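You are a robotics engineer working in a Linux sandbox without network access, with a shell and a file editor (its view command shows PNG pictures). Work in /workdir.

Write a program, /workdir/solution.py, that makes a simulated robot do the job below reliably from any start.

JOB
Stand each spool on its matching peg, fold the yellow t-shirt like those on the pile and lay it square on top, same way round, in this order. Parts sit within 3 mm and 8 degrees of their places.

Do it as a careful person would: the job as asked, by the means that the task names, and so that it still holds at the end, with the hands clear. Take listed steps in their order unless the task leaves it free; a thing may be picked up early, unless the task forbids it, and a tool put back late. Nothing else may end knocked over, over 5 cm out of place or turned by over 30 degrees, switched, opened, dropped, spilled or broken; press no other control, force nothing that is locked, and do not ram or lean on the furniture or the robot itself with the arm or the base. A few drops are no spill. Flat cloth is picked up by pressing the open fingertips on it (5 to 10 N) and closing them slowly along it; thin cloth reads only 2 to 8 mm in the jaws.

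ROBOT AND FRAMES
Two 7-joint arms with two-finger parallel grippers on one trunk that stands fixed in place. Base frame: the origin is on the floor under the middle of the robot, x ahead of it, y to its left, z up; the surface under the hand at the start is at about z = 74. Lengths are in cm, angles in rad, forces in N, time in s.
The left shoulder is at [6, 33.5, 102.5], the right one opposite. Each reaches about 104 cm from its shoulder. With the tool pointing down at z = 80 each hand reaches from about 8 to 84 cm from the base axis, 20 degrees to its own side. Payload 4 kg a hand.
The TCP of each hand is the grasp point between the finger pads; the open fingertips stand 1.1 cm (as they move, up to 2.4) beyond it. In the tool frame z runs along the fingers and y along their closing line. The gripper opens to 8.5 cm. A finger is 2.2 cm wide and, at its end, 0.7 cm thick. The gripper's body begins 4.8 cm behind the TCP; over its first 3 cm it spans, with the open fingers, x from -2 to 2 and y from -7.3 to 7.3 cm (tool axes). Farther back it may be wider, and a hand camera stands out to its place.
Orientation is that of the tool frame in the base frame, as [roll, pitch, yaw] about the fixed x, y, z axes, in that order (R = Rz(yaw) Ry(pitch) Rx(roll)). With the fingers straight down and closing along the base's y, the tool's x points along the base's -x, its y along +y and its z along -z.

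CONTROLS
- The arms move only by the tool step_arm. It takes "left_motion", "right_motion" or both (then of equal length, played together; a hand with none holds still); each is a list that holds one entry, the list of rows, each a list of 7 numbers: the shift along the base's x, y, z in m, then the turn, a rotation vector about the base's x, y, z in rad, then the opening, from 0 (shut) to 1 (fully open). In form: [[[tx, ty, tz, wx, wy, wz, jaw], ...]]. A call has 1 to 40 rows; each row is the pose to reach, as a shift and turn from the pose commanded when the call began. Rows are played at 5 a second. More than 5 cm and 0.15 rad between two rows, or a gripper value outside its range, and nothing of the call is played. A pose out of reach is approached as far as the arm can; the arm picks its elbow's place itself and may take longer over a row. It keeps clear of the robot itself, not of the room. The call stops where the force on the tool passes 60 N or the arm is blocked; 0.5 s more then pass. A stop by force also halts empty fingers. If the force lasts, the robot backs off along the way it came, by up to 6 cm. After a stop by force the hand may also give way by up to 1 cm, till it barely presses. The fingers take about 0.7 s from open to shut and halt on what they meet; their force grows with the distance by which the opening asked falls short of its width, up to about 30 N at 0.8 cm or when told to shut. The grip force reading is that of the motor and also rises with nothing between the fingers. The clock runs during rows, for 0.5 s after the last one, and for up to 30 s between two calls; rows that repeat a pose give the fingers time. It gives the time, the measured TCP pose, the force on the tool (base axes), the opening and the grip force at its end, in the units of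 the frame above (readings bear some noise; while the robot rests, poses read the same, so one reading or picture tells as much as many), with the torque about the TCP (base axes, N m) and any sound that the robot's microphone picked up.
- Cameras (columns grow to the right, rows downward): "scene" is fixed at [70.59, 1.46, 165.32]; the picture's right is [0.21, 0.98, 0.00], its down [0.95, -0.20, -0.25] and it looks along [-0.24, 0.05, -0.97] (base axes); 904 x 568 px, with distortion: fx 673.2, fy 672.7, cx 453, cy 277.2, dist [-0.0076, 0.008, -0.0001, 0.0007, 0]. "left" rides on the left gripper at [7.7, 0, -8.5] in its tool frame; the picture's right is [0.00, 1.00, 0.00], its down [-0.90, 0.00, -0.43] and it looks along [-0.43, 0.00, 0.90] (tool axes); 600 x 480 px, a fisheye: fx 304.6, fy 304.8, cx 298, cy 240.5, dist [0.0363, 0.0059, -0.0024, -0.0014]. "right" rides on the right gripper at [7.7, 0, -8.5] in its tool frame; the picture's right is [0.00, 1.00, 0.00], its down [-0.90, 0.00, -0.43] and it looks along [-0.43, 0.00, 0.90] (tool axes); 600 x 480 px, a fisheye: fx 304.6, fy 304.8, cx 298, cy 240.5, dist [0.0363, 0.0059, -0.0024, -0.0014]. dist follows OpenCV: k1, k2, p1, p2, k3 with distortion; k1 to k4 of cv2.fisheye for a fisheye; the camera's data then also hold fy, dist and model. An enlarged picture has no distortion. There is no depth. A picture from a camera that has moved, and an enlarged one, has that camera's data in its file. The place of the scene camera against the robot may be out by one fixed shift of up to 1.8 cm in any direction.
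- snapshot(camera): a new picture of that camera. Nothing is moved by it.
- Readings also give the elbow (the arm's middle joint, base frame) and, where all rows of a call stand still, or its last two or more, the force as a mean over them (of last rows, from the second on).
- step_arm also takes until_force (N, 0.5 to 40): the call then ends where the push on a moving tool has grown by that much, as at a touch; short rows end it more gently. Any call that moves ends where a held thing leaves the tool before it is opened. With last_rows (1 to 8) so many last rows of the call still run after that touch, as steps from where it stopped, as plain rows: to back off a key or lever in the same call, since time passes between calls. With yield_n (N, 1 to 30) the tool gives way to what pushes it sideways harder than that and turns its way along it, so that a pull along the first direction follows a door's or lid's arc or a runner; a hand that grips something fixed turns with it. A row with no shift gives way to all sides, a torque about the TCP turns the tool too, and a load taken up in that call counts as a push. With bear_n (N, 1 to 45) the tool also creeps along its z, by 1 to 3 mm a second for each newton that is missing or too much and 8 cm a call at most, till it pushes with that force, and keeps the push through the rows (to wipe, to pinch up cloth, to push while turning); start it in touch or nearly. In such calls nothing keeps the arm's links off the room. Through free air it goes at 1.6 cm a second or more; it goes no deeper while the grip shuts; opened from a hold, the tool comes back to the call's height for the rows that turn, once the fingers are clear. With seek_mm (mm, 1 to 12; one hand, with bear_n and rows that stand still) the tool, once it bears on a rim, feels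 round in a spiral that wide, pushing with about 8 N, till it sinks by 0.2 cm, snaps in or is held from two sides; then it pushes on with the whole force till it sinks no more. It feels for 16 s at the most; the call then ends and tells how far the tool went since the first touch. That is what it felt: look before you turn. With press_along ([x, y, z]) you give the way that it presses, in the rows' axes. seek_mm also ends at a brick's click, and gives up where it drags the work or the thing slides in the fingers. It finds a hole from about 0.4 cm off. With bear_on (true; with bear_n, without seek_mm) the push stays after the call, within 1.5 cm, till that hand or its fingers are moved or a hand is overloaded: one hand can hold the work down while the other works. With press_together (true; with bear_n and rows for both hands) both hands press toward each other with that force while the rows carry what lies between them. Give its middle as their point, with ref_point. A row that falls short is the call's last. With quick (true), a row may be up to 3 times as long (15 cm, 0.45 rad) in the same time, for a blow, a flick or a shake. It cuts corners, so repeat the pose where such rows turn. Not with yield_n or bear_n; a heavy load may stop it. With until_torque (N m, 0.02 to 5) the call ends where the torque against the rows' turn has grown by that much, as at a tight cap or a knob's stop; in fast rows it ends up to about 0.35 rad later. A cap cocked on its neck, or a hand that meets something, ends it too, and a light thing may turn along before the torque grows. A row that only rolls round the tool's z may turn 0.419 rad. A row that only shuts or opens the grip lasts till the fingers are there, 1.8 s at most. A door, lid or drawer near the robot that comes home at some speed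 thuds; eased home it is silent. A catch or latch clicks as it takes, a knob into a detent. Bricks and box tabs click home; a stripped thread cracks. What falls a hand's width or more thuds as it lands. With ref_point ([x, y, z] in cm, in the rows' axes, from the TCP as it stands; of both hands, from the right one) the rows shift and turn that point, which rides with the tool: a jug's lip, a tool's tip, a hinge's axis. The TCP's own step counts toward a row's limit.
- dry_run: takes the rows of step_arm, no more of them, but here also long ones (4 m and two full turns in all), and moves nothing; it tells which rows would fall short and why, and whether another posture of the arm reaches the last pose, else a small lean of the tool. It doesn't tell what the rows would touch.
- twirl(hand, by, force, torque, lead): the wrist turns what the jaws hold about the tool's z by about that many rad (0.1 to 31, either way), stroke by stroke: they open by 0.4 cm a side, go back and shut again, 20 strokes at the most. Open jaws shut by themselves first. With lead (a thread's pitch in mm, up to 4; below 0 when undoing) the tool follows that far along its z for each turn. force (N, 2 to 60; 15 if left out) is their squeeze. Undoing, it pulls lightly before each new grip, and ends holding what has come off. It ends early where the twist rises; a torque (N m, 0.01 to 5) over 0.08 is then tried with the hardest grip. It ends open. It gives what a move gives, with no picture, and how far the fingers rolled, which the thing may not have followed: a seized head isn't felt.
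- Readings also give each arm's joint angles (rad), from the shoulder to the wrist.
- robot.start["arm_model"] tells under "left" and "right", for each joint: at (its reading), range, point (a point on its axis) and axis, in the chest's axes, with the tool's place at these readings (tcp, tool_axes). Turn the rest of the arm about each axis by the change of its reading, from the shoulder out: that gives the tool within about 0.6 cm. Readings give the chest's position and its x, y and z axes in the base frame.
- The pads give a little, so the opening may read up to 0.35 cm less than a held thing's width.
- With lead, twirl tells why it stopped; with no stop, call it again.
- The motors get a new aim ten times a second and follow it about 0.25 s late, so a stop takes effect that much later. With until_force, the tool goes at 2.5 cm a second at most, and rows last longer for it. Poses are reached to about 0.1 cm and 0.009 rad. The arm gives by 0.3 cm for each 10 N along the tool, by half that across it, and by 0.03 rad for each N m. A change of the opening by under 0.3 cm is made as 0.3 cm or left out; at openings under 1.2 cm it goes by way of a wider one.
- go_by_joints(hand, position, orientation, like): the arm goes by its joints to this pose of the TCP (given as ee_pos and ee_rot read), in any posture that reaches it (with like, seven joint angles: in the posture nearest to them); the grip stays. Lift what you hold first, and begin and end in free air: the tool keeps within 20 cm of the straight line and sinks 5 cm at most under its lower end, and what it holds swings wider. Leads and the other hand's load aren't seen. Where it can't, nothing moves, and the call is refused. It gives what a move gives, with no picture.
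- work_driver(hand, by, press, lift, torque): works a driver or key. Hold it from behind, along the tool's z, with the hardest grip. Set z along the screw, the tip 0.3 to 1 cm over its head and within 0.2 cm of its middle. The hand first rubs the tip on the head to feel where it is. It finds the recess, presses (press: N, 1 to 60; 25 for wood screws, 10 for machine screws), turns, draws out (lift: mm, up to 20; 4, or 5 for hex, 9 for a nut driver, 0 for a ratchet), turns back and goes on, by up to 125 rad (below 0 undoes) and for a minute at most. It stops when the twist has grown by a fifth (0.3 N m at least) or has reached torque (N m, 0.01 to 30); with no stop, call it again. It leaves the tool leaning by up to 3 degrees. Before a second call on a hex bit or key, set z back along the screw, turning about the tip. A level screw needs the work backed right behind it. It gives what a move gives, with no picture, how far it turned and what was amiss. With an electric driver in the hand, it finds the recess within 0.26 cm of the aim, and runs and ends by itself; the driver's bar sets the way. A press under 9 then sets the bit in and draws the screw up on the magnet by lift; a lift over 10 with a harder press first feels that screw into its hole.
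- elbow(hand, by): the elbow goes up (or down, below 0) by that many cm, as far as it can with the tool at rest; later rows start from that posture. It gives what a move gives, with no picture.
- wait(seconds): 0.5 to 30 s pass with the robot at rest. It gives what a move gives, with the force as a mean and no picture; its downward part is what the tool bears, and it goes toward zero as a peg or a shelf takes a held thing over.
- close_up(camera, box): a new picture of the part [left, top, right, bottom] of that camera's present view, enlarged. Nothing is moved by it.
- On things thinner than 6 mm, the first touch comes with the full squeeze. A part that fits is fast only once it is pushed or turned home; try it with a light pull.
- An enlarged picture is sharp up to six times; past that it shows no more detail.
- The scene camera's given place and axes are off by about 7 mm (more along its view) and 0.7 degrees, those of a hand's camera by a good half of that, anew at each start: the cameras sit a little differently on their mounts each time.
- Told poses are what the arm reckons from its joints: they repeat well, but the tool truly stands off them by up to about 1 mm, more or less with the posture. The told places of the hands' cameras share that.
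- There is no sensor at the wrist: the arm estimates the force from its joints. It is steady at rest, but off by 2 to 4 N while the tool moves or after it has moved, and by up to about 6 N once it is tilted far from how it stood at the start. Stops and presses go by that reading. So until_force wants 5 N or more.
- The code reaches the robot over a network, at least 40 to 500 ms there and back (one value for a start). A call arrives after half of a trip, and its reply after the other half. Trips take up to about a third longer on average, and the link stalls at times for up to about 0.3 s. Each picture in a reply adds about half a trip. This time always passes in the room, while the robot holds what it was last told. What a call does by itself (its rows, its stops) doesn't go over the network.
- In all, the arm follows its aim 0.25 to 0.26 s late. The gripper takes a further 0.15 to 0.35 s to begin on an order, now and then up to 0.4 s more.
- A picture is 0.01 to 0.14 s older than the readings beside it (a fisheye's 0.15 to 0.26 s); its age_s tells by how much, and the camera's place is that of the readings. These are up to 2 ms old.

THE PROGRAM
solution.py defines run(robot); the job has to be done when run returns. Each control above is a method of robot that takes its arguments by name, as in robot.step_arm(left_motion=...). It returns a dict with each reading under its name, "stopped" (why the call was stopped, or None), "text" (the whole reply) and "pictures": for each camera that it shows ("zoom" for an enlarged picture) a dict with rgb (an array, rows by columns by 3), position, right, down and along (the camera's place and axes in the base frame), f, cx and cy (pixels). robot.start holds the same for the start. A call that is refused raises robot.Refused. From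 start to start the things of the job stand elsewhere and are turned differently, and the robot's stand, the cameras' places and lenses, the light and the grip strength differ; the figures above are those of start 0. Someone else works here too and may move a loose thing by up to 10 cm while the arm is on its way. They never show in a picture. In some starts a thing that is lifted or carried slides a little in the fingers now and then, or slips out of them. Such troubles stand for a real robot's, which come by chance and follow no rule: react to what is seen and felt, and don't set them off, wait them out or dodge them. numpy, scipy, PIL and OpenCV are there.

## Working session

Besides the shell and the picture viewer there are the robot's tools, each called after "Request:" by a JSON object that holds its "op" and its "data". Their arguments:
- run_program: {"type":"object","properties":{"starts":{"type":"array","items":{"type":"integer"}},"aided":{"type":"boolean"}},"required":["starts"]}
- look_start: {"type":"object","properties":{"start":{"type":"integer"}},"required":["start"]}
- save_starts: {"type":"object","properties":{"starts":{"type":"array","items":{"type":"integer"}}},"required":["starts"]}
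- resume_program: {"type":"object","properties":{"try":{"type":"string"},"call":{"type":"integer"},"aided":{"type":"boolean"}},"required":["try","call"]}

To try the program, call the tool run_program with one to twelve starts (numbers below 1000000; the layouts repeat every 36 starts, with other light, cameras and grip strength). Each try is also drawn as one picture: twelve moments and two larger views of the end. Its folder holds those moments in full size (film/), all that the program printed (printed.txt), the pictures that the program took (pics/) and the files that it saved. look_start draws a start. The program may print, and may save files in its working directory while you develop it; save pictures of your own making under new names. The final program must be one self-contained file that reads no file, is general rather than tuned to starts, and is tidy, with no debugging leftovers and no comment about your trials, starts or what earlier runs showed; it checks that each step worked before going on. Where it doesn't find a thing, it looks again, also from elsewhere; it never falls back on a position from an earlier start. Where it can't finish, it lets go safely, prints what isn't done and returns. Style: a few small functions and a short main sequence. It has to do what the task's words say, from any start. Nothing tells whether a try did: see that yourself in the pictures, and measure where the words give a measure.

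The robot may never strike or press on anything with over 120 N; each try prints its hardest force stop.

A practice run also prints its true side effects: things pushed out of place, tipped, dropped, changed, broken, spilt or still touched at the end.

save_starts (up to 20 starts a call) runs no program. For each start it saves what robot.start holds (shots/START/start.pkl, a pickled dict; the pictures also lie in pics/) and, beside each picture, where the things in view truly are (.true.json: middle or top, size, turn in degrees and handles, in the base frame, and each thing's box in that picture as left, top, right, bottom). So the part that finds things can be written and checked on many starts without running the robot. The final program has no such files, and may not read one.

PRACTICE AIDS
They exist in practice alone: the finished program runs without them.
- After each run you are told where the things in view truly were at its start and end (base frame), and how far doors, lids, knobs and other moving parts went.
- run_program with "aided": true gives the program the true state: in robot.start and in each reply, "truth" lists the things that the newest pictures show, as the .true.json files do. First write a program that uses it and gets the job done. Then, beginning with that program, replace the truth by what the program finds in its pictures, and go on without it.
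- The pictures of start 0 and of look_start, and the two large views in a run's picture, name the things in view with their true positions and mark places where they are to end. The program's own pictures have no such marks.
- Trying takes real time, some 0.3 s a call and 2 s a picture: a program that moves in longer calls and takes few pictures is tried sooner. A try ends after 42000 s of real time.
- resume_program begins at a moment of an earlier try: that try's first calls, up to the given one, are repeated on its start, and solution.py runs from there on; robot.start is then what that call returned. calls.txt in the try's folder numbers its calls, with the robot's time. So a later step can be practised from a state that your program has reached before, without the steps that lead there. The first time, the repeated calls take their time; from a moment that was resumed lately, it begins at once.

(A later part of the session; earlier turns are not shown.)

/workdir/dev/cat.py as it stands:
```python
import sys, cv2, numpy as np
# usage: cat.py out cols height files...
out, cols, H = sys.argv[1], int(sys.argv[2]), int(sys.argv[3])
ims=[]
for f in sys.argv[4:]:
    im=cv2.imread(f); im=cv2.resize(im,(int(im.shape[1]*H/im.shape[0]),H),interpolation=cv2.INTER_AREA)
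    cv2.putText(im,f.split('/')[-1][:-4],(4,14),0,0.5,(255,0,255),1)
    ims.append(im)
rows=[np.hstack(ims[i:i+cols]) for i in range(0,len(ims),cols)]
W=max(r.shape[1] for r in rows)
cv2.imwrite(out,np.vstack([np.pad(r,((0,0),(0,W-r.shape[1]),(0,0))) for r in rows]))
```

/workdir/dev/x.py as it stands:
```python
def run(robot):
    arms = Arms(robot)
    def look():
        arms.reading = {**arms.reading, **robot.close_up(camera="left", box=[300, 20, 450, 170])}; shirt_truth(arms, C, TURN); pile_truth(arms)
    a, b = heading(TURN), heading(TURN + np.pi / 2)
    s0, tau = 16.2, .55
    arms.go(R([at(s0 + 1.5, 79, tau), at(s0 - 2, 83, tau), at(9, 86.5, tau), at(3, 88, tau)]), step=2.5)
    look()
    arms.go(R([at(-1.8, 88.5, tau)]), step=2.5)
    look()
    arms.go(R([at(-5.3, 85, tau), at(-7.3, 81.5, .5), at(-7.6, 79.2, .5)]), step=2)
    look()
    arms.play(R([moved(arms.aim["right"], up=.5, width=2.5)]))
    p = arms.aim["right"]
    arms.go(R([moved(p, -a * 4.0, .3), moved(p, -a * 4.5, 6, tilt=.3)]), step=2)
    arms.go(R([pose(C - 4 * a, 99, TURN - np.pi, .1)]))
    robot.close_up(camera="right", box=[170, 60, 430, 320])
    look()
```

View /workdir/dev/o.jpg

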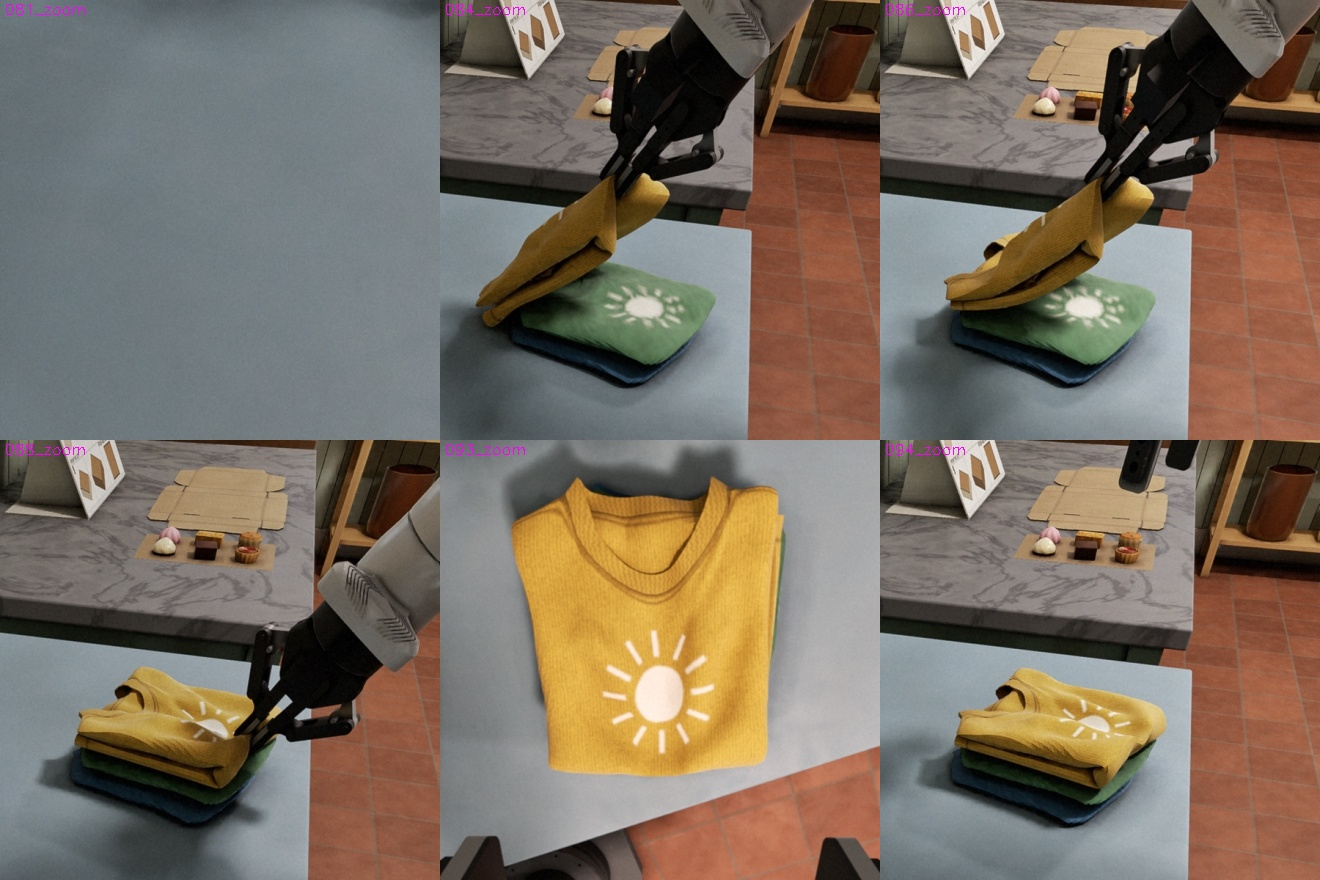

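```bash
cd /workdir; ls; ls src dev runs; cat src/a_motion.py; cat src/z_debug.py; cat dev/mk.sh
```

```text
dev
pics
runs
shots
solution.py
src
start0
dev:
base.py
cam.py
cat.py
data.py
last.sh
mk.sh
o.jpg
o2.jpg
sheet.py
sheet_left0.jpg
sheet_left1.jpg
sheet_left2.jpg
sheet_right0.jpg
sheet_right1.jpg
sheet_right2.jpg
sheet_scene0.jpg
sheet_scene1.jpg
sheet_scene2.jpg
x.py
x_common.py

runs:
002_start1
004_start7
005_start7
006_start7
007_start7
008_start7
009_start7
010_start7
011_start7
012_start0
012_start15
012_start2
012_start33
013_start7
014_start7
015_start7
016_start7
017_start7
018_start7
019_start7
020_start7
021_start7
022_start7
023_start7

src:
a_motion.py
z_debug.py
"""Stand the spools on their pegs, fold the yellow t-shirt and lay it on the pile.

Lengths are in cm, angles in rad, all in the base frame.
"""
import cv2
import numpy as np
from scipy.optimize import least_squares, linear_sum_assignment
from scipy.spatial.transform import Rotation

TABLE = 74.0
HANDS = ("left", "right")
SIDE = {"left": 1, "right": -1}
SHOULDER = {hand: np.array([6.0, 33.5 * side, 102.5]) for hand, side in SIDE.items()}
WRIST_REACH = 71.0      # shoulder to wrist, with the elbow still a little bent
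WRIST_TO_TIP = 33.4
TCP_TO_TIP = 2.35       # with the fingers nearly shut
OPEN = 8.5

# A hand pose is [x, y, z, yaw, lean, tilt, opening]; x, y, z lie between the fingertips.
# At yaw 0 the camera is on the robot's side of the hand and the jaws close along y.
# Lean swings the fingers toward the camera's side, tilt swings them along the closing line.
YAW, LEAN, TILT, WIDTH = 3, 4, 5, 6


class Failure(Exception):
    """A step can't be finished."""


# ---------------------------------------------------------------- motion

def pose(point, z, yaw, lean=0.0, tilt=0.0, width=OPEN):
    return np.array([point[0], point[1], z, yaw, lean, tilt, width], float)


def moved(p, by=(0.0, 0.0), up=0.0, **new):
    """A copy of a pose, shifted, and with any of z, yaw, lean, tilt and width replaced."""
    q = np.array(p, float)
    q[:3] += [by[0], by[1], up]
    for name, value in new.items():
        q[{"z": 2, "yaw": YAW, "lean": LEAN, "tilt": TILT, "width": WIDTH}[name]] = value
    return q


def heading(angle):
    return np.array([np.cos(angle), np.sin(angle)])


def rotation(p):
    return Rotation.from_euler("ZYX", [p[YAW] + np.pi, -p[LEAN], np.pi - p[TILT]])


def tcp(p):
    return p[:3] - TCP_TO_TIP * rotation(p).apply([0, 0, 1])


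def reachable(hand, poses):
    wrists = [p[:3] - WRIST_TO_TIP * rotation(p).apply([0, 0, 1]) for p in poses]
    return all(np.linalg.norm(w - SHOULDER[hand]) < WRIST_REACH for w in wrists)


def least_angle(hand, poses, name, first, last):
    """The lean or tilt nearest to first, on the way to last, at which all poses are in reach."""
    for angle in np.linspace(first, last, 25):
        if reachable(hand, [moved(p, **{name: angle}) for p in poses]):
            break
    return angle


class Arms:
    """Moves the hands through poses and keeps track of where they were told to be."""

    def __init__(self, robot):
        self.robot = robot
        self.reading = robot.start
        self.aim = {}
        for hand in HANDS:
            gripping = self.reading[f"{hand}_grasp_force"] > 2
            self.aim[hand] = self.measured(hand, 0.0 if gripping else self.width(hand))

    def width(self, hand):
        return self.reading[f"{hand}_gripper_width"]

    def push(self, hand):
        return self.reading[f"{hand}_force"][2]

    def measured(self, hand, width=0.0):
        turn = Rotation.from_euler("xyz", self.reading[f"{hand}_ee_rot"])
        yaw, pitch, roll = turn.as_euler("ZYX")
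        middle = 2.6 * SIDE[hand]       # of the range that the wrist can turn through
        yaw = (yaw - middle) % (2 * np.pi) - np.pi + middle
        tip = self.reading[f"{hand}_ee_pos"] + TCP_TO_TIP * turn.apply([0, 0, 1])
        return pose(tip, tip[2], yaw, -pitch, (-roll) % (2 * np.pi) - np.pi, width)

    def play(self, paths, pressing=False, **options):
        """Plays one pose a row; tells whether the hands came to the last ones."""
        count = max(len(path) for path in paths.values())
        paths = {hand: path + path[-1:] * (count - len(path)) for hand, path in paths.items()}
        for first in range(0, count, 40):
            parts = {hand: path[first:first + 40] for hand, path in paths.items()}
            rows = {f"{hand}_motion": [[self.row(hand, p) for p in part]] for hand, part in parts.items()}
            self.reading = self.robot.step_arm(**rows, **options)
            arrived = [self.settle(hand, part[-1], pressing) for hand, part in parts.items()]
            if not all(arrived):
                return False
        return True

    def row(self, hand, p):
        shift = (tcp(p) - tcp(self.aim[hand])) / 100
        turn = (rotation(p) * rotation(self.aim[hand]).inv()).as_rotvec()
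        return [float(value) for value in (*shift, *turn, np.clip(p[WIDTH] / OPEN, 0, 1))]

    def settle(self, hand, goal, pressing):
        actual = self.measured(hand, goal[WIDTH])
        miss = np.linalg.norm(actual[:3] - goal[:3]) + 10 * np.linalg.norm(actual[3:6] - goal[3:6])
        stopped = bool(self.reading["stopped"])
        self.aim[hand] = actual if stopped or miss > (1.5 if pressing else 0.35) else goal
        return not stopped and miss < 1.5

    def go(self, ways, step=4.0, **options):
        """Moves the hands together, in straight lines through their lists of poses."""
        paths = {hand: [self.aim[hand]] for hand in ways}
        for goals in zip(*ways.values()):
            gaps = [goal - path[-1] for goal, path in zip(goals, paths.values())]
            count = max(max(np.linalg.norm(gap[:3]) / step, np.linalg.norm(gap[3:6]) / 0.13) for gap in gaps)
            count = max(1, int(np.ceil(count)))
            for gap, path in zip(gaps, paths.values()):
                path += [path[-1] + gap * (k + 1) / count for k in range(count)]
        return self.play({hand: path[1:] for hand, path in paths.items()}, **options)

    def travel(self, goals, height):
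        """Rises to a safe height, crosses over and comes to rest at the goals."""
        for _ in range(3):
            ways = {}
            for hand, goal in goals.items():
                start = self.aim[hand]
                ways[hand] = [moved(start, z=max(start[2], height)), moved(goal, z=max(goal[2], height)), goal]
            if self.go(ways):
                return True
            if self.reading["stopped"]:
                height += 3
        return False


import time as _time
_play = Arms.play
def _logged(self, paths, pressing=False, **options):
    t = _time.time()
    ok = _play(self, paths, pressing, **options)
    print("  [%5.1f] n%d %.0fs %s %s" % (self.reading["clock"], max(map(len, paths.values())), _time.time() - t, "" if ok else "NOT-ARRIVED", self.reading["stopped"] or ""),
          *["| %s %s e%s F%.1f w%.2f g%.0f" % (h[0], np.round(p[-1], 2).tolist(), np.round(self.measured(h)[:3] - p[-1][:3], 2).tolist(), self.push(h), self.width(h), self.reading[h + "_grasp_force"]) for h, p in paths.items()], flush=True)
    if not ok: print("   TEXT", self.reading["text"][-500:].replace("\n", " | "))
    return ok
Arms.play = _logged
def truth(arms):
    return {t["name"]: t for t in arms.reading.get("truth", [])}
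def shirt_truth(arms, c=None, turn=0.0):
    t = truth(arms).get("yellow t-shirt")
    if not t: return print("shirt not in view")
    f = lambda p: np.round(p, 1).tolist()
    if c is not None:
        f = lambda p: np.round([(np.array(p[:2]) - c) @ heading(turn), (np.array(p[:2]) - c) @ heading(turn + np.pi / 2), p[2]], 1).tolist()
    print("  SHIRT c", f(t["centre"]), "top", t["top_z"], "open", t["lies_open"], "neck", f(t["neck"]), "corners", [f(p) for p in t["own_corners"]], flush=True)
def pile_truth(arms):
    print("  PILE", [(n.split()[1], t["centre"][:2], t.get("yaw_deg", t.get("turn"))) for n, t in truth(arms).items() if n.startswith("folded")], flush=True)
#!/bin/bash
cd /workdir; cat src/a_motion.py src/z_debug.py dev/x_common.py dev/x.py > solution.py; python3 -c "import ast;ast.parse(open('solution.py').read())"
```

```bash
cd /workdir; cat dev/x_common.py; cat dev/x.py; cat dev/cam.py; cat dev/data.py; cat dev/last.sh
```

```text
R = lambda p: {"right": p}
L = lambda p: {"left": p}
C, TURN = np.array([59.0, -51.8]), np.radians(-20)
def side(arms, box=(200, 120, 400, 320)):
    arms.reading = {**arms.reading, **arms.robot.close_up(camera="left", box=list(box))}
def pinch(arms, grips, inward):
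    arms.travel({h: moved(p, up=5) for h, p in grips.items()}, 84)
    arms.go({h: [moved(p, up=1.5), moved(p, up=.6), p, p] for h, p in grips.items()}, step=3, pressing=True)
    paths = {}
    for h, p in grips.items():
        w = p[WIDTH]
        paths[h] = [moved(p, np.array(inward[h]) * f * (w - .4) / 2, .15 * f, width=(1 - f) * w) for f in [*np.linspace(0, 1 - 1.2 / w, 9)[1:], 1, 1]]
    arms.play(paths, pressing=True)
def at(s, z, tilt, w=0, lat=0):
    return pose(C + s * heading(TURN) + lat * heading(TURN + np.pi / 2), z, -np.pi / 2 + TURN, 0, tilt, w)
def finish(arms):
    p = arms.aim["right"]; a = heading(TURN)
    arms.play(R([moved(p, up=.3, width=2)] + [moved(p, -a * k, .3, width=2) for k in (1, 2.5, 4, 5)] + [moved(p, -a * 5.5, k, width=2) for k in (2, 5, 9)]))
    side(arms)
    arms.go(R([pose(C + 5 * a, 98, TURN - np.pi, .1)]))
    arms.robot.snapshot(camera="right")
    arms.reading = {**arms.reading, **arms.robot.close_up(camera="right", box=[170, 80, 430, 340])}
    shirt_truth(arms, C, TURN)
def slanted(hand, spot, z, yaw, width, least=0.0):
    away = np.arctan2(*(spot - SHOULDER[hand][:2])[::-1])
    for angle in np.arange(least, 0.9, 0.02):
        h = np.sin(angle) * heading(away - yaw)
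        lean, tilt = np.arctan2(-h[0], np.cos(angle)), np.arcsin(h[1])
        p = pose(spot, z + 0.9 * abs(np.sin(lean)) + 0.7 * abs(np.sin(tilt)), yaw, lean, tilt, width)
        if reachable(hand, [p]): break
    return p
def run(robot):
    arms = Arms(robot)
    def look():
        arms.reading = {**arms.reading, **robot.close_up(camera="left", box=[300, 20, 450, 170])}; shirt_truth(arms, C, TURN); pile_truth(arms)
    a, b = heading(TURN), heading(TURN + np.pi / 2)
    s0, tau = 16.2, .55
    arms.go(R([at(s0 + 1.5, 79, tau), at(s0 - 2, 83, tau), at(9, 86.5, tau), at(3, 88, tau)]), step=2.5)
    look()
    arms.go(R([at(-1.8, 88.5, tau)]), step=2.5)
    look()
    arms.go(R([at(-5.3, 85, tau), at(-7.3, 81.5, .5), at(-7.6, 79.2, .5)]), step=2)
    look()
    arms.play(R([moved(arms.aim["right"], up=.5, width=2.5)]))
    p = arms.aim["right"]
    arms.go(R([moved(p, -a * 4.0, .3), moved(p, -a * 4.5, 6, tilt=.3)]), step=2)
    arms.go(R([pose(C - 4 * a, 99, TURN - np.pi, .1)]))
    robot.close_up(camera="right", box=[170, 60, 430, 320])
    look()
import json, numpy as np, cv2
def load(path):
    path=path.replace('.png','').replace('.json','')
    p=json.load(open(path+'.json')); p={k:(np.array(v) if isinstance(v,list) else v) for k,v in p.items()}
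    p['rgb']=cv2.imread(path+'.png')[:,:,::-1].copy(); return p
def project(p, P):
    d=np.asarray(P,float)-p['position']
    x,y,z=d@p['right'],d@p['down'],d@p['along']
    m=p.get('model'); k=p.get('dist')
    if m=='fisheye':
        r=np.hypot(x,y)+1e-9; t=np.arctan2(r,z); td=t*(1+k[0]*t**2+k[1]*t**4+k[2]*t**6+k[3]*t**8)
        u,v=x/r*td,y/r*td
    else:
        u,v=x/z,y/z
        if k is not None:
            r2=u*u+v*v; s=1+k[0]*r2+k[1]*r2**2+k[4]*r2**3
            u,v=u*s+2*k[2]*u*v+k[3]*(r2+2*u*u), v*s+k[2]*(r2+2*v*v)+2*k[3]*u*v
    return np.stack([p['f']*u+p['cx'],p.get('fy',p['f'])*v+p['cy']],-1)
def topview(p,x0,x1,y0,y1,z,s=10,grid=5):
    # far x at top, left y at left (as the robot sees it)
    xs=x1-(np.arange(int((x1-x0)*s))+.5)/s; ys=y1-(np.arange(int((y1-y0)*s))+.5)/s
    X,Y=np.meshgrid(xs,ys,indexing='ij')
    uv=project(p,np.stack([X,Y,np.full_like(X,z)],-1)).astype(np.float32)
    im=cv2.remap(p['rgb'],uv[...,0],uv[...,1],cv2.INTER_LINEAR)[:,:,::-1].copy()
    if grid:
        ov=im.copy()
        for x in np.arange(np.ceil(x0/grid)*grid,x1,grid):
            r=int((x1-x)*s); cv2.line(ov,(0,r),(im.shape[1],r),(255,255,255),1); cv2.putText(im,'%g'%x,(0,r-2),0,.4,(255,0,255),1); cv2.putText(ov,'%g'%x,(0,r-2),0,.4,(255,0,255),1)
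        for y in np.arange(np.ceil(y0/grid)*grid,y1,grid):
            c=int((y1-y)*s); cv2.line(ov,(c,0),(c,im.shape[0]),(255,255,255),1); cv2.putText(im,'%g'%y,(c+2,10),0,.4,(255,0,255),1); cv2.putText(ov,'%g'%y,(c+2,10),0,.4,(255,0,255),1)
        im=cv2.addWeighted(im,.75,ov,.25,0)
    return im
import json,pickle,numpy as np
def start(i):
    th={}
    for c in ('scene','left','right'):
        for t in json.load(open(f'/workdir/shots/{i}/pics/000_{c}.true.json'))['things']: th[t['name']]=t
    return pickle.load(open(f'/workdir/shots/{i}/start.pkl','rb')),th
#!/bin/bash
# last.sh cols height pattern... : contact sheet of the newest run
R=$(ls -d /workdir/runs/* | tail -1); c=$1; h=$2; shift; shift
cd $R/pics; f=""; for p in "$@"; do f="$f $(ls *$p*.png | grep -v '^000')"; done
python3 /workdir/dev/cat.py /workdir/dev/o.jpg $c $h $f; date
```

```bash
cd /workdir; cat dev/base.py
```

```text
import time
import numpy as np
import cv2
from scipy.spatial.transform import Rotation as Rot

DOWN = Rot.from_euler("xyz", [np.pi, 0, np.pi])
SHOULDER = {"left": np.array([6, 33.5, 102.5]), "right": np.array([6, -33.5, 102.5])}
REV = {"left": np.pi, "right": -np.pi}
HANDS = ("left", "right")
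TIP = 2.35
T0 = 74.0

def ori(yaw=0.0, lean=0.0, tilt=0.0):
    """yaw 0: camera toward the robot. lean>0: fingers point toward the camera's side. tilt>0: toward tool +y"""
    return Rot.from_euler("z", yaw) * DOWN * Rot.from_euler("y", lean) * Rot.from_euler("x", -tilt)

def tcp(pose):
    """pose = x,y,z of the lowest fingertip point, yaw, lean, tilt, opening cm"""
    R = ori(*pose[3:6]); M = R.as_matrix()
    off = TIP * M[:, 2] - 0.9 * np.clip(M[2, 0] * 6, -1, 1) * M[:, 0]
    return np.array(pose[:3]) - off, R

def reach(h, pose):
    p, R = tcp(pose)
    return np.linalg.norm(p - 31 * R.as_matrix()[:, 2] - SHOULDER[h])

class Rig:
    def __init__(s, robot):
        s.r = robot
        s.last = robot.start
        s.pos, s.rot, s.pose = {}, {}, {}
        for h in HANDS:
            s.sync(h)
    def sync(s, h):
        s.pos[h] = np.array(s.last[h + "_ee_pos"], float)
        s.rot[h] = Rot.from_euler("xyz", s.last[h + "_ee_rot"])
        M = s.rot[h].as_matrix()
        yaw = np.arctan2(-M[1, 0], -M[0, 0])
        mid = 2.5 if h == "left" else -2.5
        yaw = (yaw - mid + np.pi) % (2 * np.pi) - np.pi + mid
        lean = np.arcsin(M[2, 0])
        z = ori(yaw, lean).inv().apply(M[:, 2])
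        pose = np.array([0, 0, 0, yaw, lean, np.arctan2(z[1], z[2]), s.pose[h][6] if h in s.pose else (s.last[h + "_gripper_width"] if s.last[h + "_grasp_force"] < 2 else 0)])
        pose[:3] = s.pos[h] - tcp(pose)[0]
        s.pose[h] = pose
    def rows(s, h, path):
        out = []
        for q in path:
            p, R = tcp(q)
            out.append([float(v) for v in [*((p - s.pos[h]) / 100), *(R * s.rot[h].inv()).as_rotvec(), np.clip(q[6] / 8.5, 0, 1)]])
        return [out]
    def play(s, paths, **kw):
        n = max(len(p) for p in paths.values())
        paths = {h: list(p) + [p[-1]] * (n - len(p)) for h, p in paths.items()}
        for a in range(0, n, 40):
            t = time.time()
            s.last = s.r.step_arm(**{h + "_motion": s.rows(h, p[a:a + 40]) for h, p in paths.items()}, **kw)
            err = {}
            for h, p in paths.items():
                s.pose[h] = np.array(p[a:a + 40][-1], float)
                s.pos[h], s.rot[h] = tcp(s.pose[h])
                err[h] = np.round(s.last[h + "_ee_pos"] - s.pos[h], 2).tolist(), round((Rot.from_euler("xyz", s.last[h + "_ee_rot"]) * s.rot[h].inv()).magnitude(), 3)
                if s.last["stopped"] or kw or np.linalg.norm(err[h][0]) > 0.8: s.sync(h)
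            print("rows", min(40, n - a), "real %.0f" % (time.time() - t), "clock", s.last["clock"], s.last["stopped"] or "",
                  *[f"\n   {h[0]} tip {np.round(s.pose[h][:3],2).tolist()} err {err[h]} F {s.last[h + '_force']} w {s.last[h + '_gripper_width']} g {s.last[h+'_grasp_force']}" for h in paths], flush=True)
            if s.last["stopped"]: break
        return s.last
    def go(s, step=4.0, turn=0.13, kw={}, **ways):
        """ways: hand -> list of poses (equal count)"""
        out = {h: [] for h in ways}
        cur = {h: s.pose[h] for h in ways}
        for k in range(len(next(iter(ways.values())))):
            nxt = {h: np.array([c if v is None else v for c, v in zip(cur[h], ways[h][k])], float) for h in ways}
            n = max(int(np.ceil(max(1, (np.linalg.norm((nxt[h] - cur[h])[:3]) + 2.5 * np.abs(nxt[h] - cur[h])[4:6].sum()) / step, np.linalg.norm((nxt[h] - cur[h])[3:6]) / turn))) for h in ways)
            for h in ways: out[h] += [cur[h] + (nxt[h] - cur[h]) * i / n for i in range(1, n + 1)]
            cur = nxt
        return s.play(out, **kw)
    def shirt(s):
        for t in s.last.get("truth", []):
            if t["name"] == "yellow t-shirt":
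                print({k: v for k, v in t.items() if k not in("name","corners")}); return t

def D(dx=0, dy=0, dz=0, yaw=0, lean=0, tilt=0, w=0):
    return np.array([dx, dy, dz, yaw, lean, tilt, w], float)

def least_lean(h, poses, lo=0.0, lim=70.5):
    for lean in np.arange(lo, 1.0, 0.02):
        if all(reach(h, [*p[:4], lean, *p[5:]]) < lim for p in poses): break
    return lean


def snap(g, hands=HANDS, scene=True):
    for h in hands: g.r.snapshot(camera=h)
    if scene: g.r.close_up(camera="scene", box=[60,150,530,568])

def pinch(g, P, inward, follow=1.0, n=9):
    g.go(**{h: [P[h] + D(dz=7)] for h in P})
    g.go(**{h: [P[h] + D(dz=1.5), P[h] + D(dz=.6), P[h], P[h]] for h in P}, step=3)
    paths = {}
    for h, d in inward.items():
        w = P[h][6]
        paths[h] = [P[h] + D(d[0] * follow * f * (w - .4) / 2, d[1] * follow * f * (w - .4) / 2, .15 * f, w=-f * w) for f in [*np.linspace(0, 1 - 1.2 / w, n)[1:], 1, 1]]
    return g.play(paths)

def side_fold(g, x0, yc, s, half=9.0, zend=(1.3, 1.4)):
    w = 4.4
    spots = {"left": (2.2, 11.9), "right": (29.5, 19.6)}
    P = {}
    for h, (u, v) in spots.items():
        p = np.array([x0 + u, yc + s * (v + w / 2), T0 - .15, REV[h], 0, s * .04, w])
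        q = p.copy(); q[1] = yc + s * (2 * half - v - 4)
        top = p.copy(); top[2] += 8
        p[4] = least_lean(h, [p, q, top], 0.5 if h == "left" and s > 0 else .3)
        P[h] = p
    pinch(g, P, {h: (0, -s) for h in HANDS})
    snap(g, scene=False)
    paths = {}
    for (h, (u, v)), ze in zip(spots.items(), zend):
        d = v + .2 - half
        p = g.pose[h]
        paths[h] = []
        for t in np.linspace(0, np.pi, 13)[1:]:
            k = 1 - 0.1 * abs(np.sin(2 * t))
            q = p.copy(); q[1] = yc + s * (half + d * k * np.cos(t)); q[2] = T0 + .4 + (ze - .4) * t / np.pi + (d-.3) * k * np.sin(t)
            paths[h].append(q)
    g.play(paths)
    snap(g, scene=False)
    g.play({h: [g.pose[h] + D(w=2)] + [g.pose[h] + D(dy=-s * k, w=2) for k in (1, 2.5, 4, 5)] + [g.pose[h] + D(dy=-s * 5.5, dz=k, w=2) for k in (2, 5, 9)] for h in HANDS})
    snap(g, scene=False)
    g.shirt()

def half_fold(g, x0, yc, xf=48.6):
    w, e = 4.6, 3.4
    S = {"left": 1, "right": -1}
    P = {h: np.array([x0 + e - w / 2, yc + 6 * s, T0 - .05, 1.5 * np.pi * s, -.3, .08 * s, w]) for h, s in S.items()}
    pinch(g, P, {h: (1, 0) for h in HANDS})
    snap(g)
    R = 19.1 - e
    P = dict(g.pose)
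    def at(x, z): return {h: np.array([x, P[h][1], z, *P[h][3:]]) for h in HANDS}
    t0 = .35
    way = [at(P["left"][0] - 2, T0 + 1.5), at(xf - R * np.cos(t0), T0 + .5 + R * np.sin(t0))]
    g.go(**{h: [p[h] for p in way] for h in HANDS}, step=2)
    snap(g); g.shirt()
    way = []
    for t in np.linspace(t0, np.pi, 21)[1:]:
        k = 1 - .08 * min(1, (t - t0) / .5) - .04 * abs(np.sin(2 * t)) * (t > 1.57)
        way.append(at(xf - R * k * np.cos(t), T0 + .5 + R * k * np.sin(t) + 2.3 * max(0, t / 1.57 - 1)))
    g.play({h: [p[h] for p in way[:10]] for h in HANDS})
    snap(g); g.shirt()
    g.play({h: [p[h] for p in way[10:]] for h in HANDS})
    snap(g); g.shirt()
    g.play({h: [g.pose[h] + D(w=2.5)] + [g.pose[h] + D(dx=k, dz=.2, w=2.5) for k in (1, 2.5, 4, 5)] + [g.pose[h] + D(dx=5.5, dz=k, w=2.5) for k in (2, 5, 9)] for h in HANDS})
    snap(g, scene=False)
    g.shirt()

def lift_packet(g, xf, yc, e=3.6, w=4.8, depth=0.0):
    P = {"right": np.array([xf + e - w / 2, yc, T0 + depth, -1.5 * np.pi, 0, -.08, w])}
    pinch(g, P, {"right": (1, 0)})
    side(g)
    p = g.pose["right"]
    L = 20.2 - e
    g.go(right=[p + D(dx=L * (1 - np.cos(t)) * .9, dz=L * np.sin(t) * .95) for t in np.linspace(0, 1.57, 6)[1:]] + [[p[0] + L*.9, None, T0 + 26, None, None, 0, None]], step=3)
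    side(g); g.shirt()

def side(g, box=[200, 120, 400, 320]):
    g.r.close_up(camera="left", box=box)

def lay_packet(g, c, turn, e=3.6, top=78.0, drag=2.0):
    L = 20.2 - e
    a = np.array([np.cos(turn), np.sin(turn)])
    def at(s, z, tilt): return np.array([*(np.array(c) + a * s), z, -.5 * np.pi + turn, 0, tilt, 0])
    g.go(right=[at(10 + drag, top + L + 4, .3)], step=3)
    side(g); g.shirt()
    way = [at(10 + drag, top + L + .5, .3)]
    for f in np.linspace(0, 1, 9)[1:]:
        t = f * np.pi / 2
        k = 1 - .1 * np.sin(2 * t)
        way.append(at(10 + drag * (1 - f) - L * k * np.sin(t), top + .5 + 1.2 * f + L * k * np.cos(t), .3 + .4 * f))
    g.go(right=way[:5], step=2); side(g)
    g.go(right=way[5:], step=2); side(g); g.shirt()
    g.r.snapshot(camera="right")
    p = g.pose["right"]
    g.play({"right": [p + D(w=2, dz=.3)] + [p + D(*(-a * k), dz=.3, w=2) for k in (1, 2.5, 4, 5)] + [p + D(*(-a * 5.5), dz=k, w=2) for k in (2, 5, 9)]})
    side(g); g.shirt()
    g.go(right=[[c[0] - 5, c[1], 100, 0, 0, 0, 8.5]])
    g.r.snapshot(camera="right")
    g.r.close_up(camera="right", box=[150, 120, 450, 400])
```

```bash
cd /workdir; for r in 019 021 022; do echo "=== $r"; sed -n '/^def run/,$p' runs/${r}_start7/solution.py; done; echo; sed -n '/^def run/,$p' runs/012_start0/solution.py; ls runs/012_start0 runs/012_start0/pics; echo; sed -n '/^def run/,$p' runs/008_start7/solution.py
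```

```text
=== 019
def run(robot):
    arms = Arms(robot)
    def look():
        arms.reading = {**arms.reading, **robot.close_up(camera="scene", box=[60,150,500,568])}; shirt_truth(arms)
    c = np.array([67.2, -15.3])
    def both(t):
        return {"left": slanted("left", c - 10.5 * heading(t), 74.1, 1.5 * np.pi + t, 0, .35), "right": slanted("right", c + 10.5 * heading(t), 74.45, -.5 * np.pi + t, 0, .35)}
    arms.travel({h: moved(p, up=4) for h, p in both(0).items()}, 86)
    arms.go({h: [moved(p, up=1.2), p] for h, p in both(0).items()}, step=1.5, pressing=True)
    way = [both(t) for t in np.linspace(0, -np.pi, 27)[1:]]
    arms.go({h: [p[h] for p in way[:13]] for h in HANDS}, pressing=True)
    look()
    arms.go({h: [p[h] for p in way[13:]] for h in HANDS}, pressing=True)
    arms.go({h: [moved(arms.aim[h], up=6), moved(arms.aim[h], (-5, 12 * SIDE[h]), 12)] for h in HANDS})
    look()
=== 021
def run(robot):
    arms = Arms(robot)
    def look():
        arms.reading = {**arms.reading, **robot.close_up(camera="scene", box=[60,100,430,470])}; shirt_truth(arms)
    o, ang = np.array([48.0, -16.37]), np.radians(3.55)
    a, b = heading(ang), heading(ang + np.pi / 2)
    e, w = 6.4, 6.0
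    grips = {h: pose(o + (e - w / 2) * a + 7.0 * s * b, 74.2, 1.5 * np.pi * s + ang, -.35, .08 * s, w) for h, s in SIDE.items()}
    pinch(arms, grips, {h: a for h in HANDS})
    robot.snapshot(camera="left")
    yc = -15.5
    def both(x, z, tilt=0): return {h: pose((x, yc + 7.25 * s), z, 1.5 * np.pi * s, -.35, tilt * s, 0) for h, s in SIDE.items()}
    def go(way, **k): arms.go({h: [p[h] for p in way] for h in HANDS}, **k)
    xf, n, t0 = 48.6, 20.9 - e, .35
    go([both(50.5, 76), both(xf - n * np.cos(t0), 74.8 + n * np.sin(t0))], step=2.5)
    way = []
    for t in np.linspace(t0, np.pi, 19)[1:]:
        k = 1 - .08 * min(1, (t - t0) / .5) - .06 * abs(np.sin(2 * t)) * (t > 1.57) - .1 * np.sin(t) ** 4
        way.append(both(xf - n * k * np.cos(t), 74.8 + n * k * np.sin(t) + 2.0 * max(0, t / 1.57 - 1)))
    go(way[:12]); look(); robot.snapshot(camera="left")
    go(way[12:]); look()
    arms.play({h: [moved(arms.aim[h], width=2.5)] for h in HANDS})
    arms.go({h: [moved(arms.aim[h], (6, 0), .0), moved(arms.aim[h], (6.5, 0), 6), moved(arms.aim[h], (0, 12 * SIDE[h]), 12)] for h in HANDS}, step=2)
    arms.go({"left": [pose((56, 14), 92, np.pi / 2, 1.5)], "right": [pose((54, -15), 98, -np.pi, .1)]})
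    robot.close_up(camera="right", box=[170, 60, 430, 320])
    side(arms, (190, 170, 410, 390)); shirt_truth(arms)
=== 022
def run(robot):
    arms = Arms(robot)
    def look():
        arms.reading = {**arms.reading, **robot.close_up(camera="left", box=[215, 150, 385, 320])}; shirt_truth(arms, C, TURN)
    a, b = heading(TURN), heading(TURN + np.pi / 2)
    c0 = np.array([59.0, -15.3]); gap = 6.5
    S = C + (9.7 + gap + 9.7) * a
    def pressing(c, ang):
        p = pose(c - 2.5 * heading(ang), 73.8, ang - np.pi, 0, 0, 8.5)
        lean = .45
        return moved(p, up=.9 * np.sin(lean) + 1.25 * (1 - np.cos(lean)), lean=lean)
    p = pressing(c0, 0)
    arms.go({"left": [pose((58, 12), 100, np.pi / 2 + .3, 1.1)], "right": [moved(p, z=86)]})
    arms.go(R([moved(p, up=3.5), moved(p, up=1.2), p]), step=2.5, pressing=True)
    arms.go(R([pressing(S + 20 * b, TURN), pressing(S, TURN)]), step=3, pressing=True)
    arms.go(R([moved(arms.aim["right"], up=6), pose(S - 8 * a, 96, TURN - np.pi, .2)]))
    arms.reading = {**arms.reading, **robot.snapshot(camera="right")}; shirt_truth(arms, C, TURN)
    tau = .55
    def scoop(s, z, w):
        back = 2.35 - ext(w)
        return at(s + w / 2 * np.cos(tau) + back * np.sin(tau), z + (w / 2 + .7) * np.sin(tau) - back * np.cos(tau), tau, w)
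    s0 = 9.7 + gap
    arms.go(R([scoop(s0 - .8, 82, 6), scoop(s0 - .8, 75.5, 6)]))
    arms.go(R([scoop(s0 - .8, 74.05, 6)] * 2), step=.8, pressing=True)
    look()
    arms.play(R([scoop(s0 - .8 + 3.7 * f, 74.05, 6 * (1 - f)) for f in np.linspace(0, .8, 9)[1:]] + [scoop(s0 + 2.9, 74.15, 0)] * 2), pressing=True)
    look()
    arms.go(R([at(s0 + 1.5, 79, tau), at(s0 - 2, 82.5, tau + .1), at(10, 84, .75)]), step=2.5)
    look()
    arms.go(R([at(0, 83, .8)]), step=2.5)
    look()
    arms.go(R([at(-5, 81.3, .8), at(-7.2, 79.2, .8)]), step=2)
    look()
    arms.play(R([moved(arms.aim["right"], up=.7, width=2.5)]))
    p = arms.aim["right"]
    arms.go(R([moved(p, -a * 4.5, .3), moved(p, -a * 5.5, 6), pose(C - 4 * a, 99, TURN - np.pi, .1)]), step=3)
    robot.close_up(camera="right", box=[170, 60, 430, 320])
    look()

def run(robot):
    arms = Arms(robot)
    T = truth(arms)
    R = lambda p: {"right": p}; L = lambda p: {"left": p}
    arms.travel({"left": pose((64, 14), 100, 0), "right": pose((56, -45), 100, 0)}, 95)
    robot.snapshot(camera="left"); robot.snapshot(camera="right")
    arms.travel({"left": pose((62, 12), 98, np.pi / 2, .1), "right": pose((54, -45), 100, -np.pi, .35)}, 95)
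    robot.snapshot(camera="left"); robot.snapshot(camera="right")
    arms.travel({"left": pose((52, 14), 100, np.pi, .35), "right": pose((54, -22), 106, -np.pi, .4)}, 95)
    robot.snapshot(camera="left"); arms.reading = {**arms.reading, **robot.snapshot(camera="right")}
    T.update(truth(arms))
    H = np.array(T["spool holder"]["centre"][:2])
    for k, n in ((4, "green"), (3, "orange")):
        c = np.array(T[n + " spool"]["centre"][:2]); peg = H + [4.6 * (k - 2), 0]
        lean = least_angle("left", [pose(c, 82, np.pi), pose(peg, 82, np.pi)], "lean", .2, .7)
        off = heading(0) * np.tan(lean) * (77.3 - 74.9)
        arms.travel(L(pose(c + off, 81, np.pi, lean, 0, 4.6)), 81)
        robot.close_up(camera="left", box=[190, 170, 410, 390])
        arms.go(L([moved(arms.aim["left"], z=74.9)]), step=2)
        arms.go(L([moved(arms.aim["left"], width=0)]))
        robot.close_up(camera="left", box=[190, 170, 410, 390])
        arms.travel(L(pose(peg + off - [5, 0], 81.2, np.pi, lean, 0, 0)), 81.2)
        robot.close_up(camera="left", box=[190, 170, 410, 390])
        print([t for t in robot.snapshot(camera="left")["truth"] if t["name"] == n + " spool"])
        arms.go(L([moved(arms.aim["left"], (5, 0)), pose(peg + off, 80.2, np.pi, lean, 0, 0)]))
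        arms.go(L([moved(arms.aim["left"], z=75.6)]), step=.5, until_force=7)
        print(arms.reading["text"][:200])
        arms.go(L([moved(arms.aim["left"], width=4.4)]))
        arms.go(L([moved(arms.aim["left"], z=82)]))
        robot.close_up(camera="left", box=[190, 170, 410, 390])
    arms.travel({"left": pose((50, 45), 100, np.pi, .35), "right": pose((60, 2), 100, -np.pi, .4)}, 95)
    robot.snapshot(camera="right")
    arms.travel({"right": pose((60, -4), 100, -np.pi / 2, .5)}, 95)
    robot.snapshot(camera="right")
    arms.travel({"right": pose((62, 2), 100, 0, -.3)}, 95)
    robot.snapshot(camera="right")
runs/012_start0:
calls.txt
film
film.png
pics
printed.txt
solution.py

runs/012_start0/pics:
000_left.json
000_left.png
000_right.json
000_right.png
000_scene.json
000_scene.png
002_left.json
002_left.png
003_right.json
003_right.png
006_left.json
006_left.png
007_right.json
007_right.png
009_left.json
009_left.png
010_right.json
010_right.png
013_zoom.json
013_zoom.png
016_zoom.json
016_zoom.png
019_zoom.json
019_zoom.png
020_left.json
020_left.png
026_zoom.json
026_zoom.png
028_zoom.json
028_zoom.png
032_zoom.json
032_zoom.png
034_zoom.json
034_zoom.png
035_left.json
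035_left.png
042_zoom.json
042_zoom.png
045_right.json
045_right.png
047_right.json
047_right.png
050_right.json
050_right.png

def run(robot):
    g = Rig(robot)
    x0, yc = 47, -15
    g.go(left=[[45, 15, 95, REV["left"], .3, 0, 3.4]], right=[[68, -15, 95, REV["right"], .3, 0, 3.4]])
    side_fold(g, x0, yc, 1)
    side_fold(g, x0, yc, -1, zend=(1.3, 1.9))
    g.go(left=[[48, 5, 92, 1.5*np.pi, -.3, 0, 4.4]], right=[[55, -38, 92, -1.5*np.pi, -.3, 0, 4.4]])
    snap(g)
```

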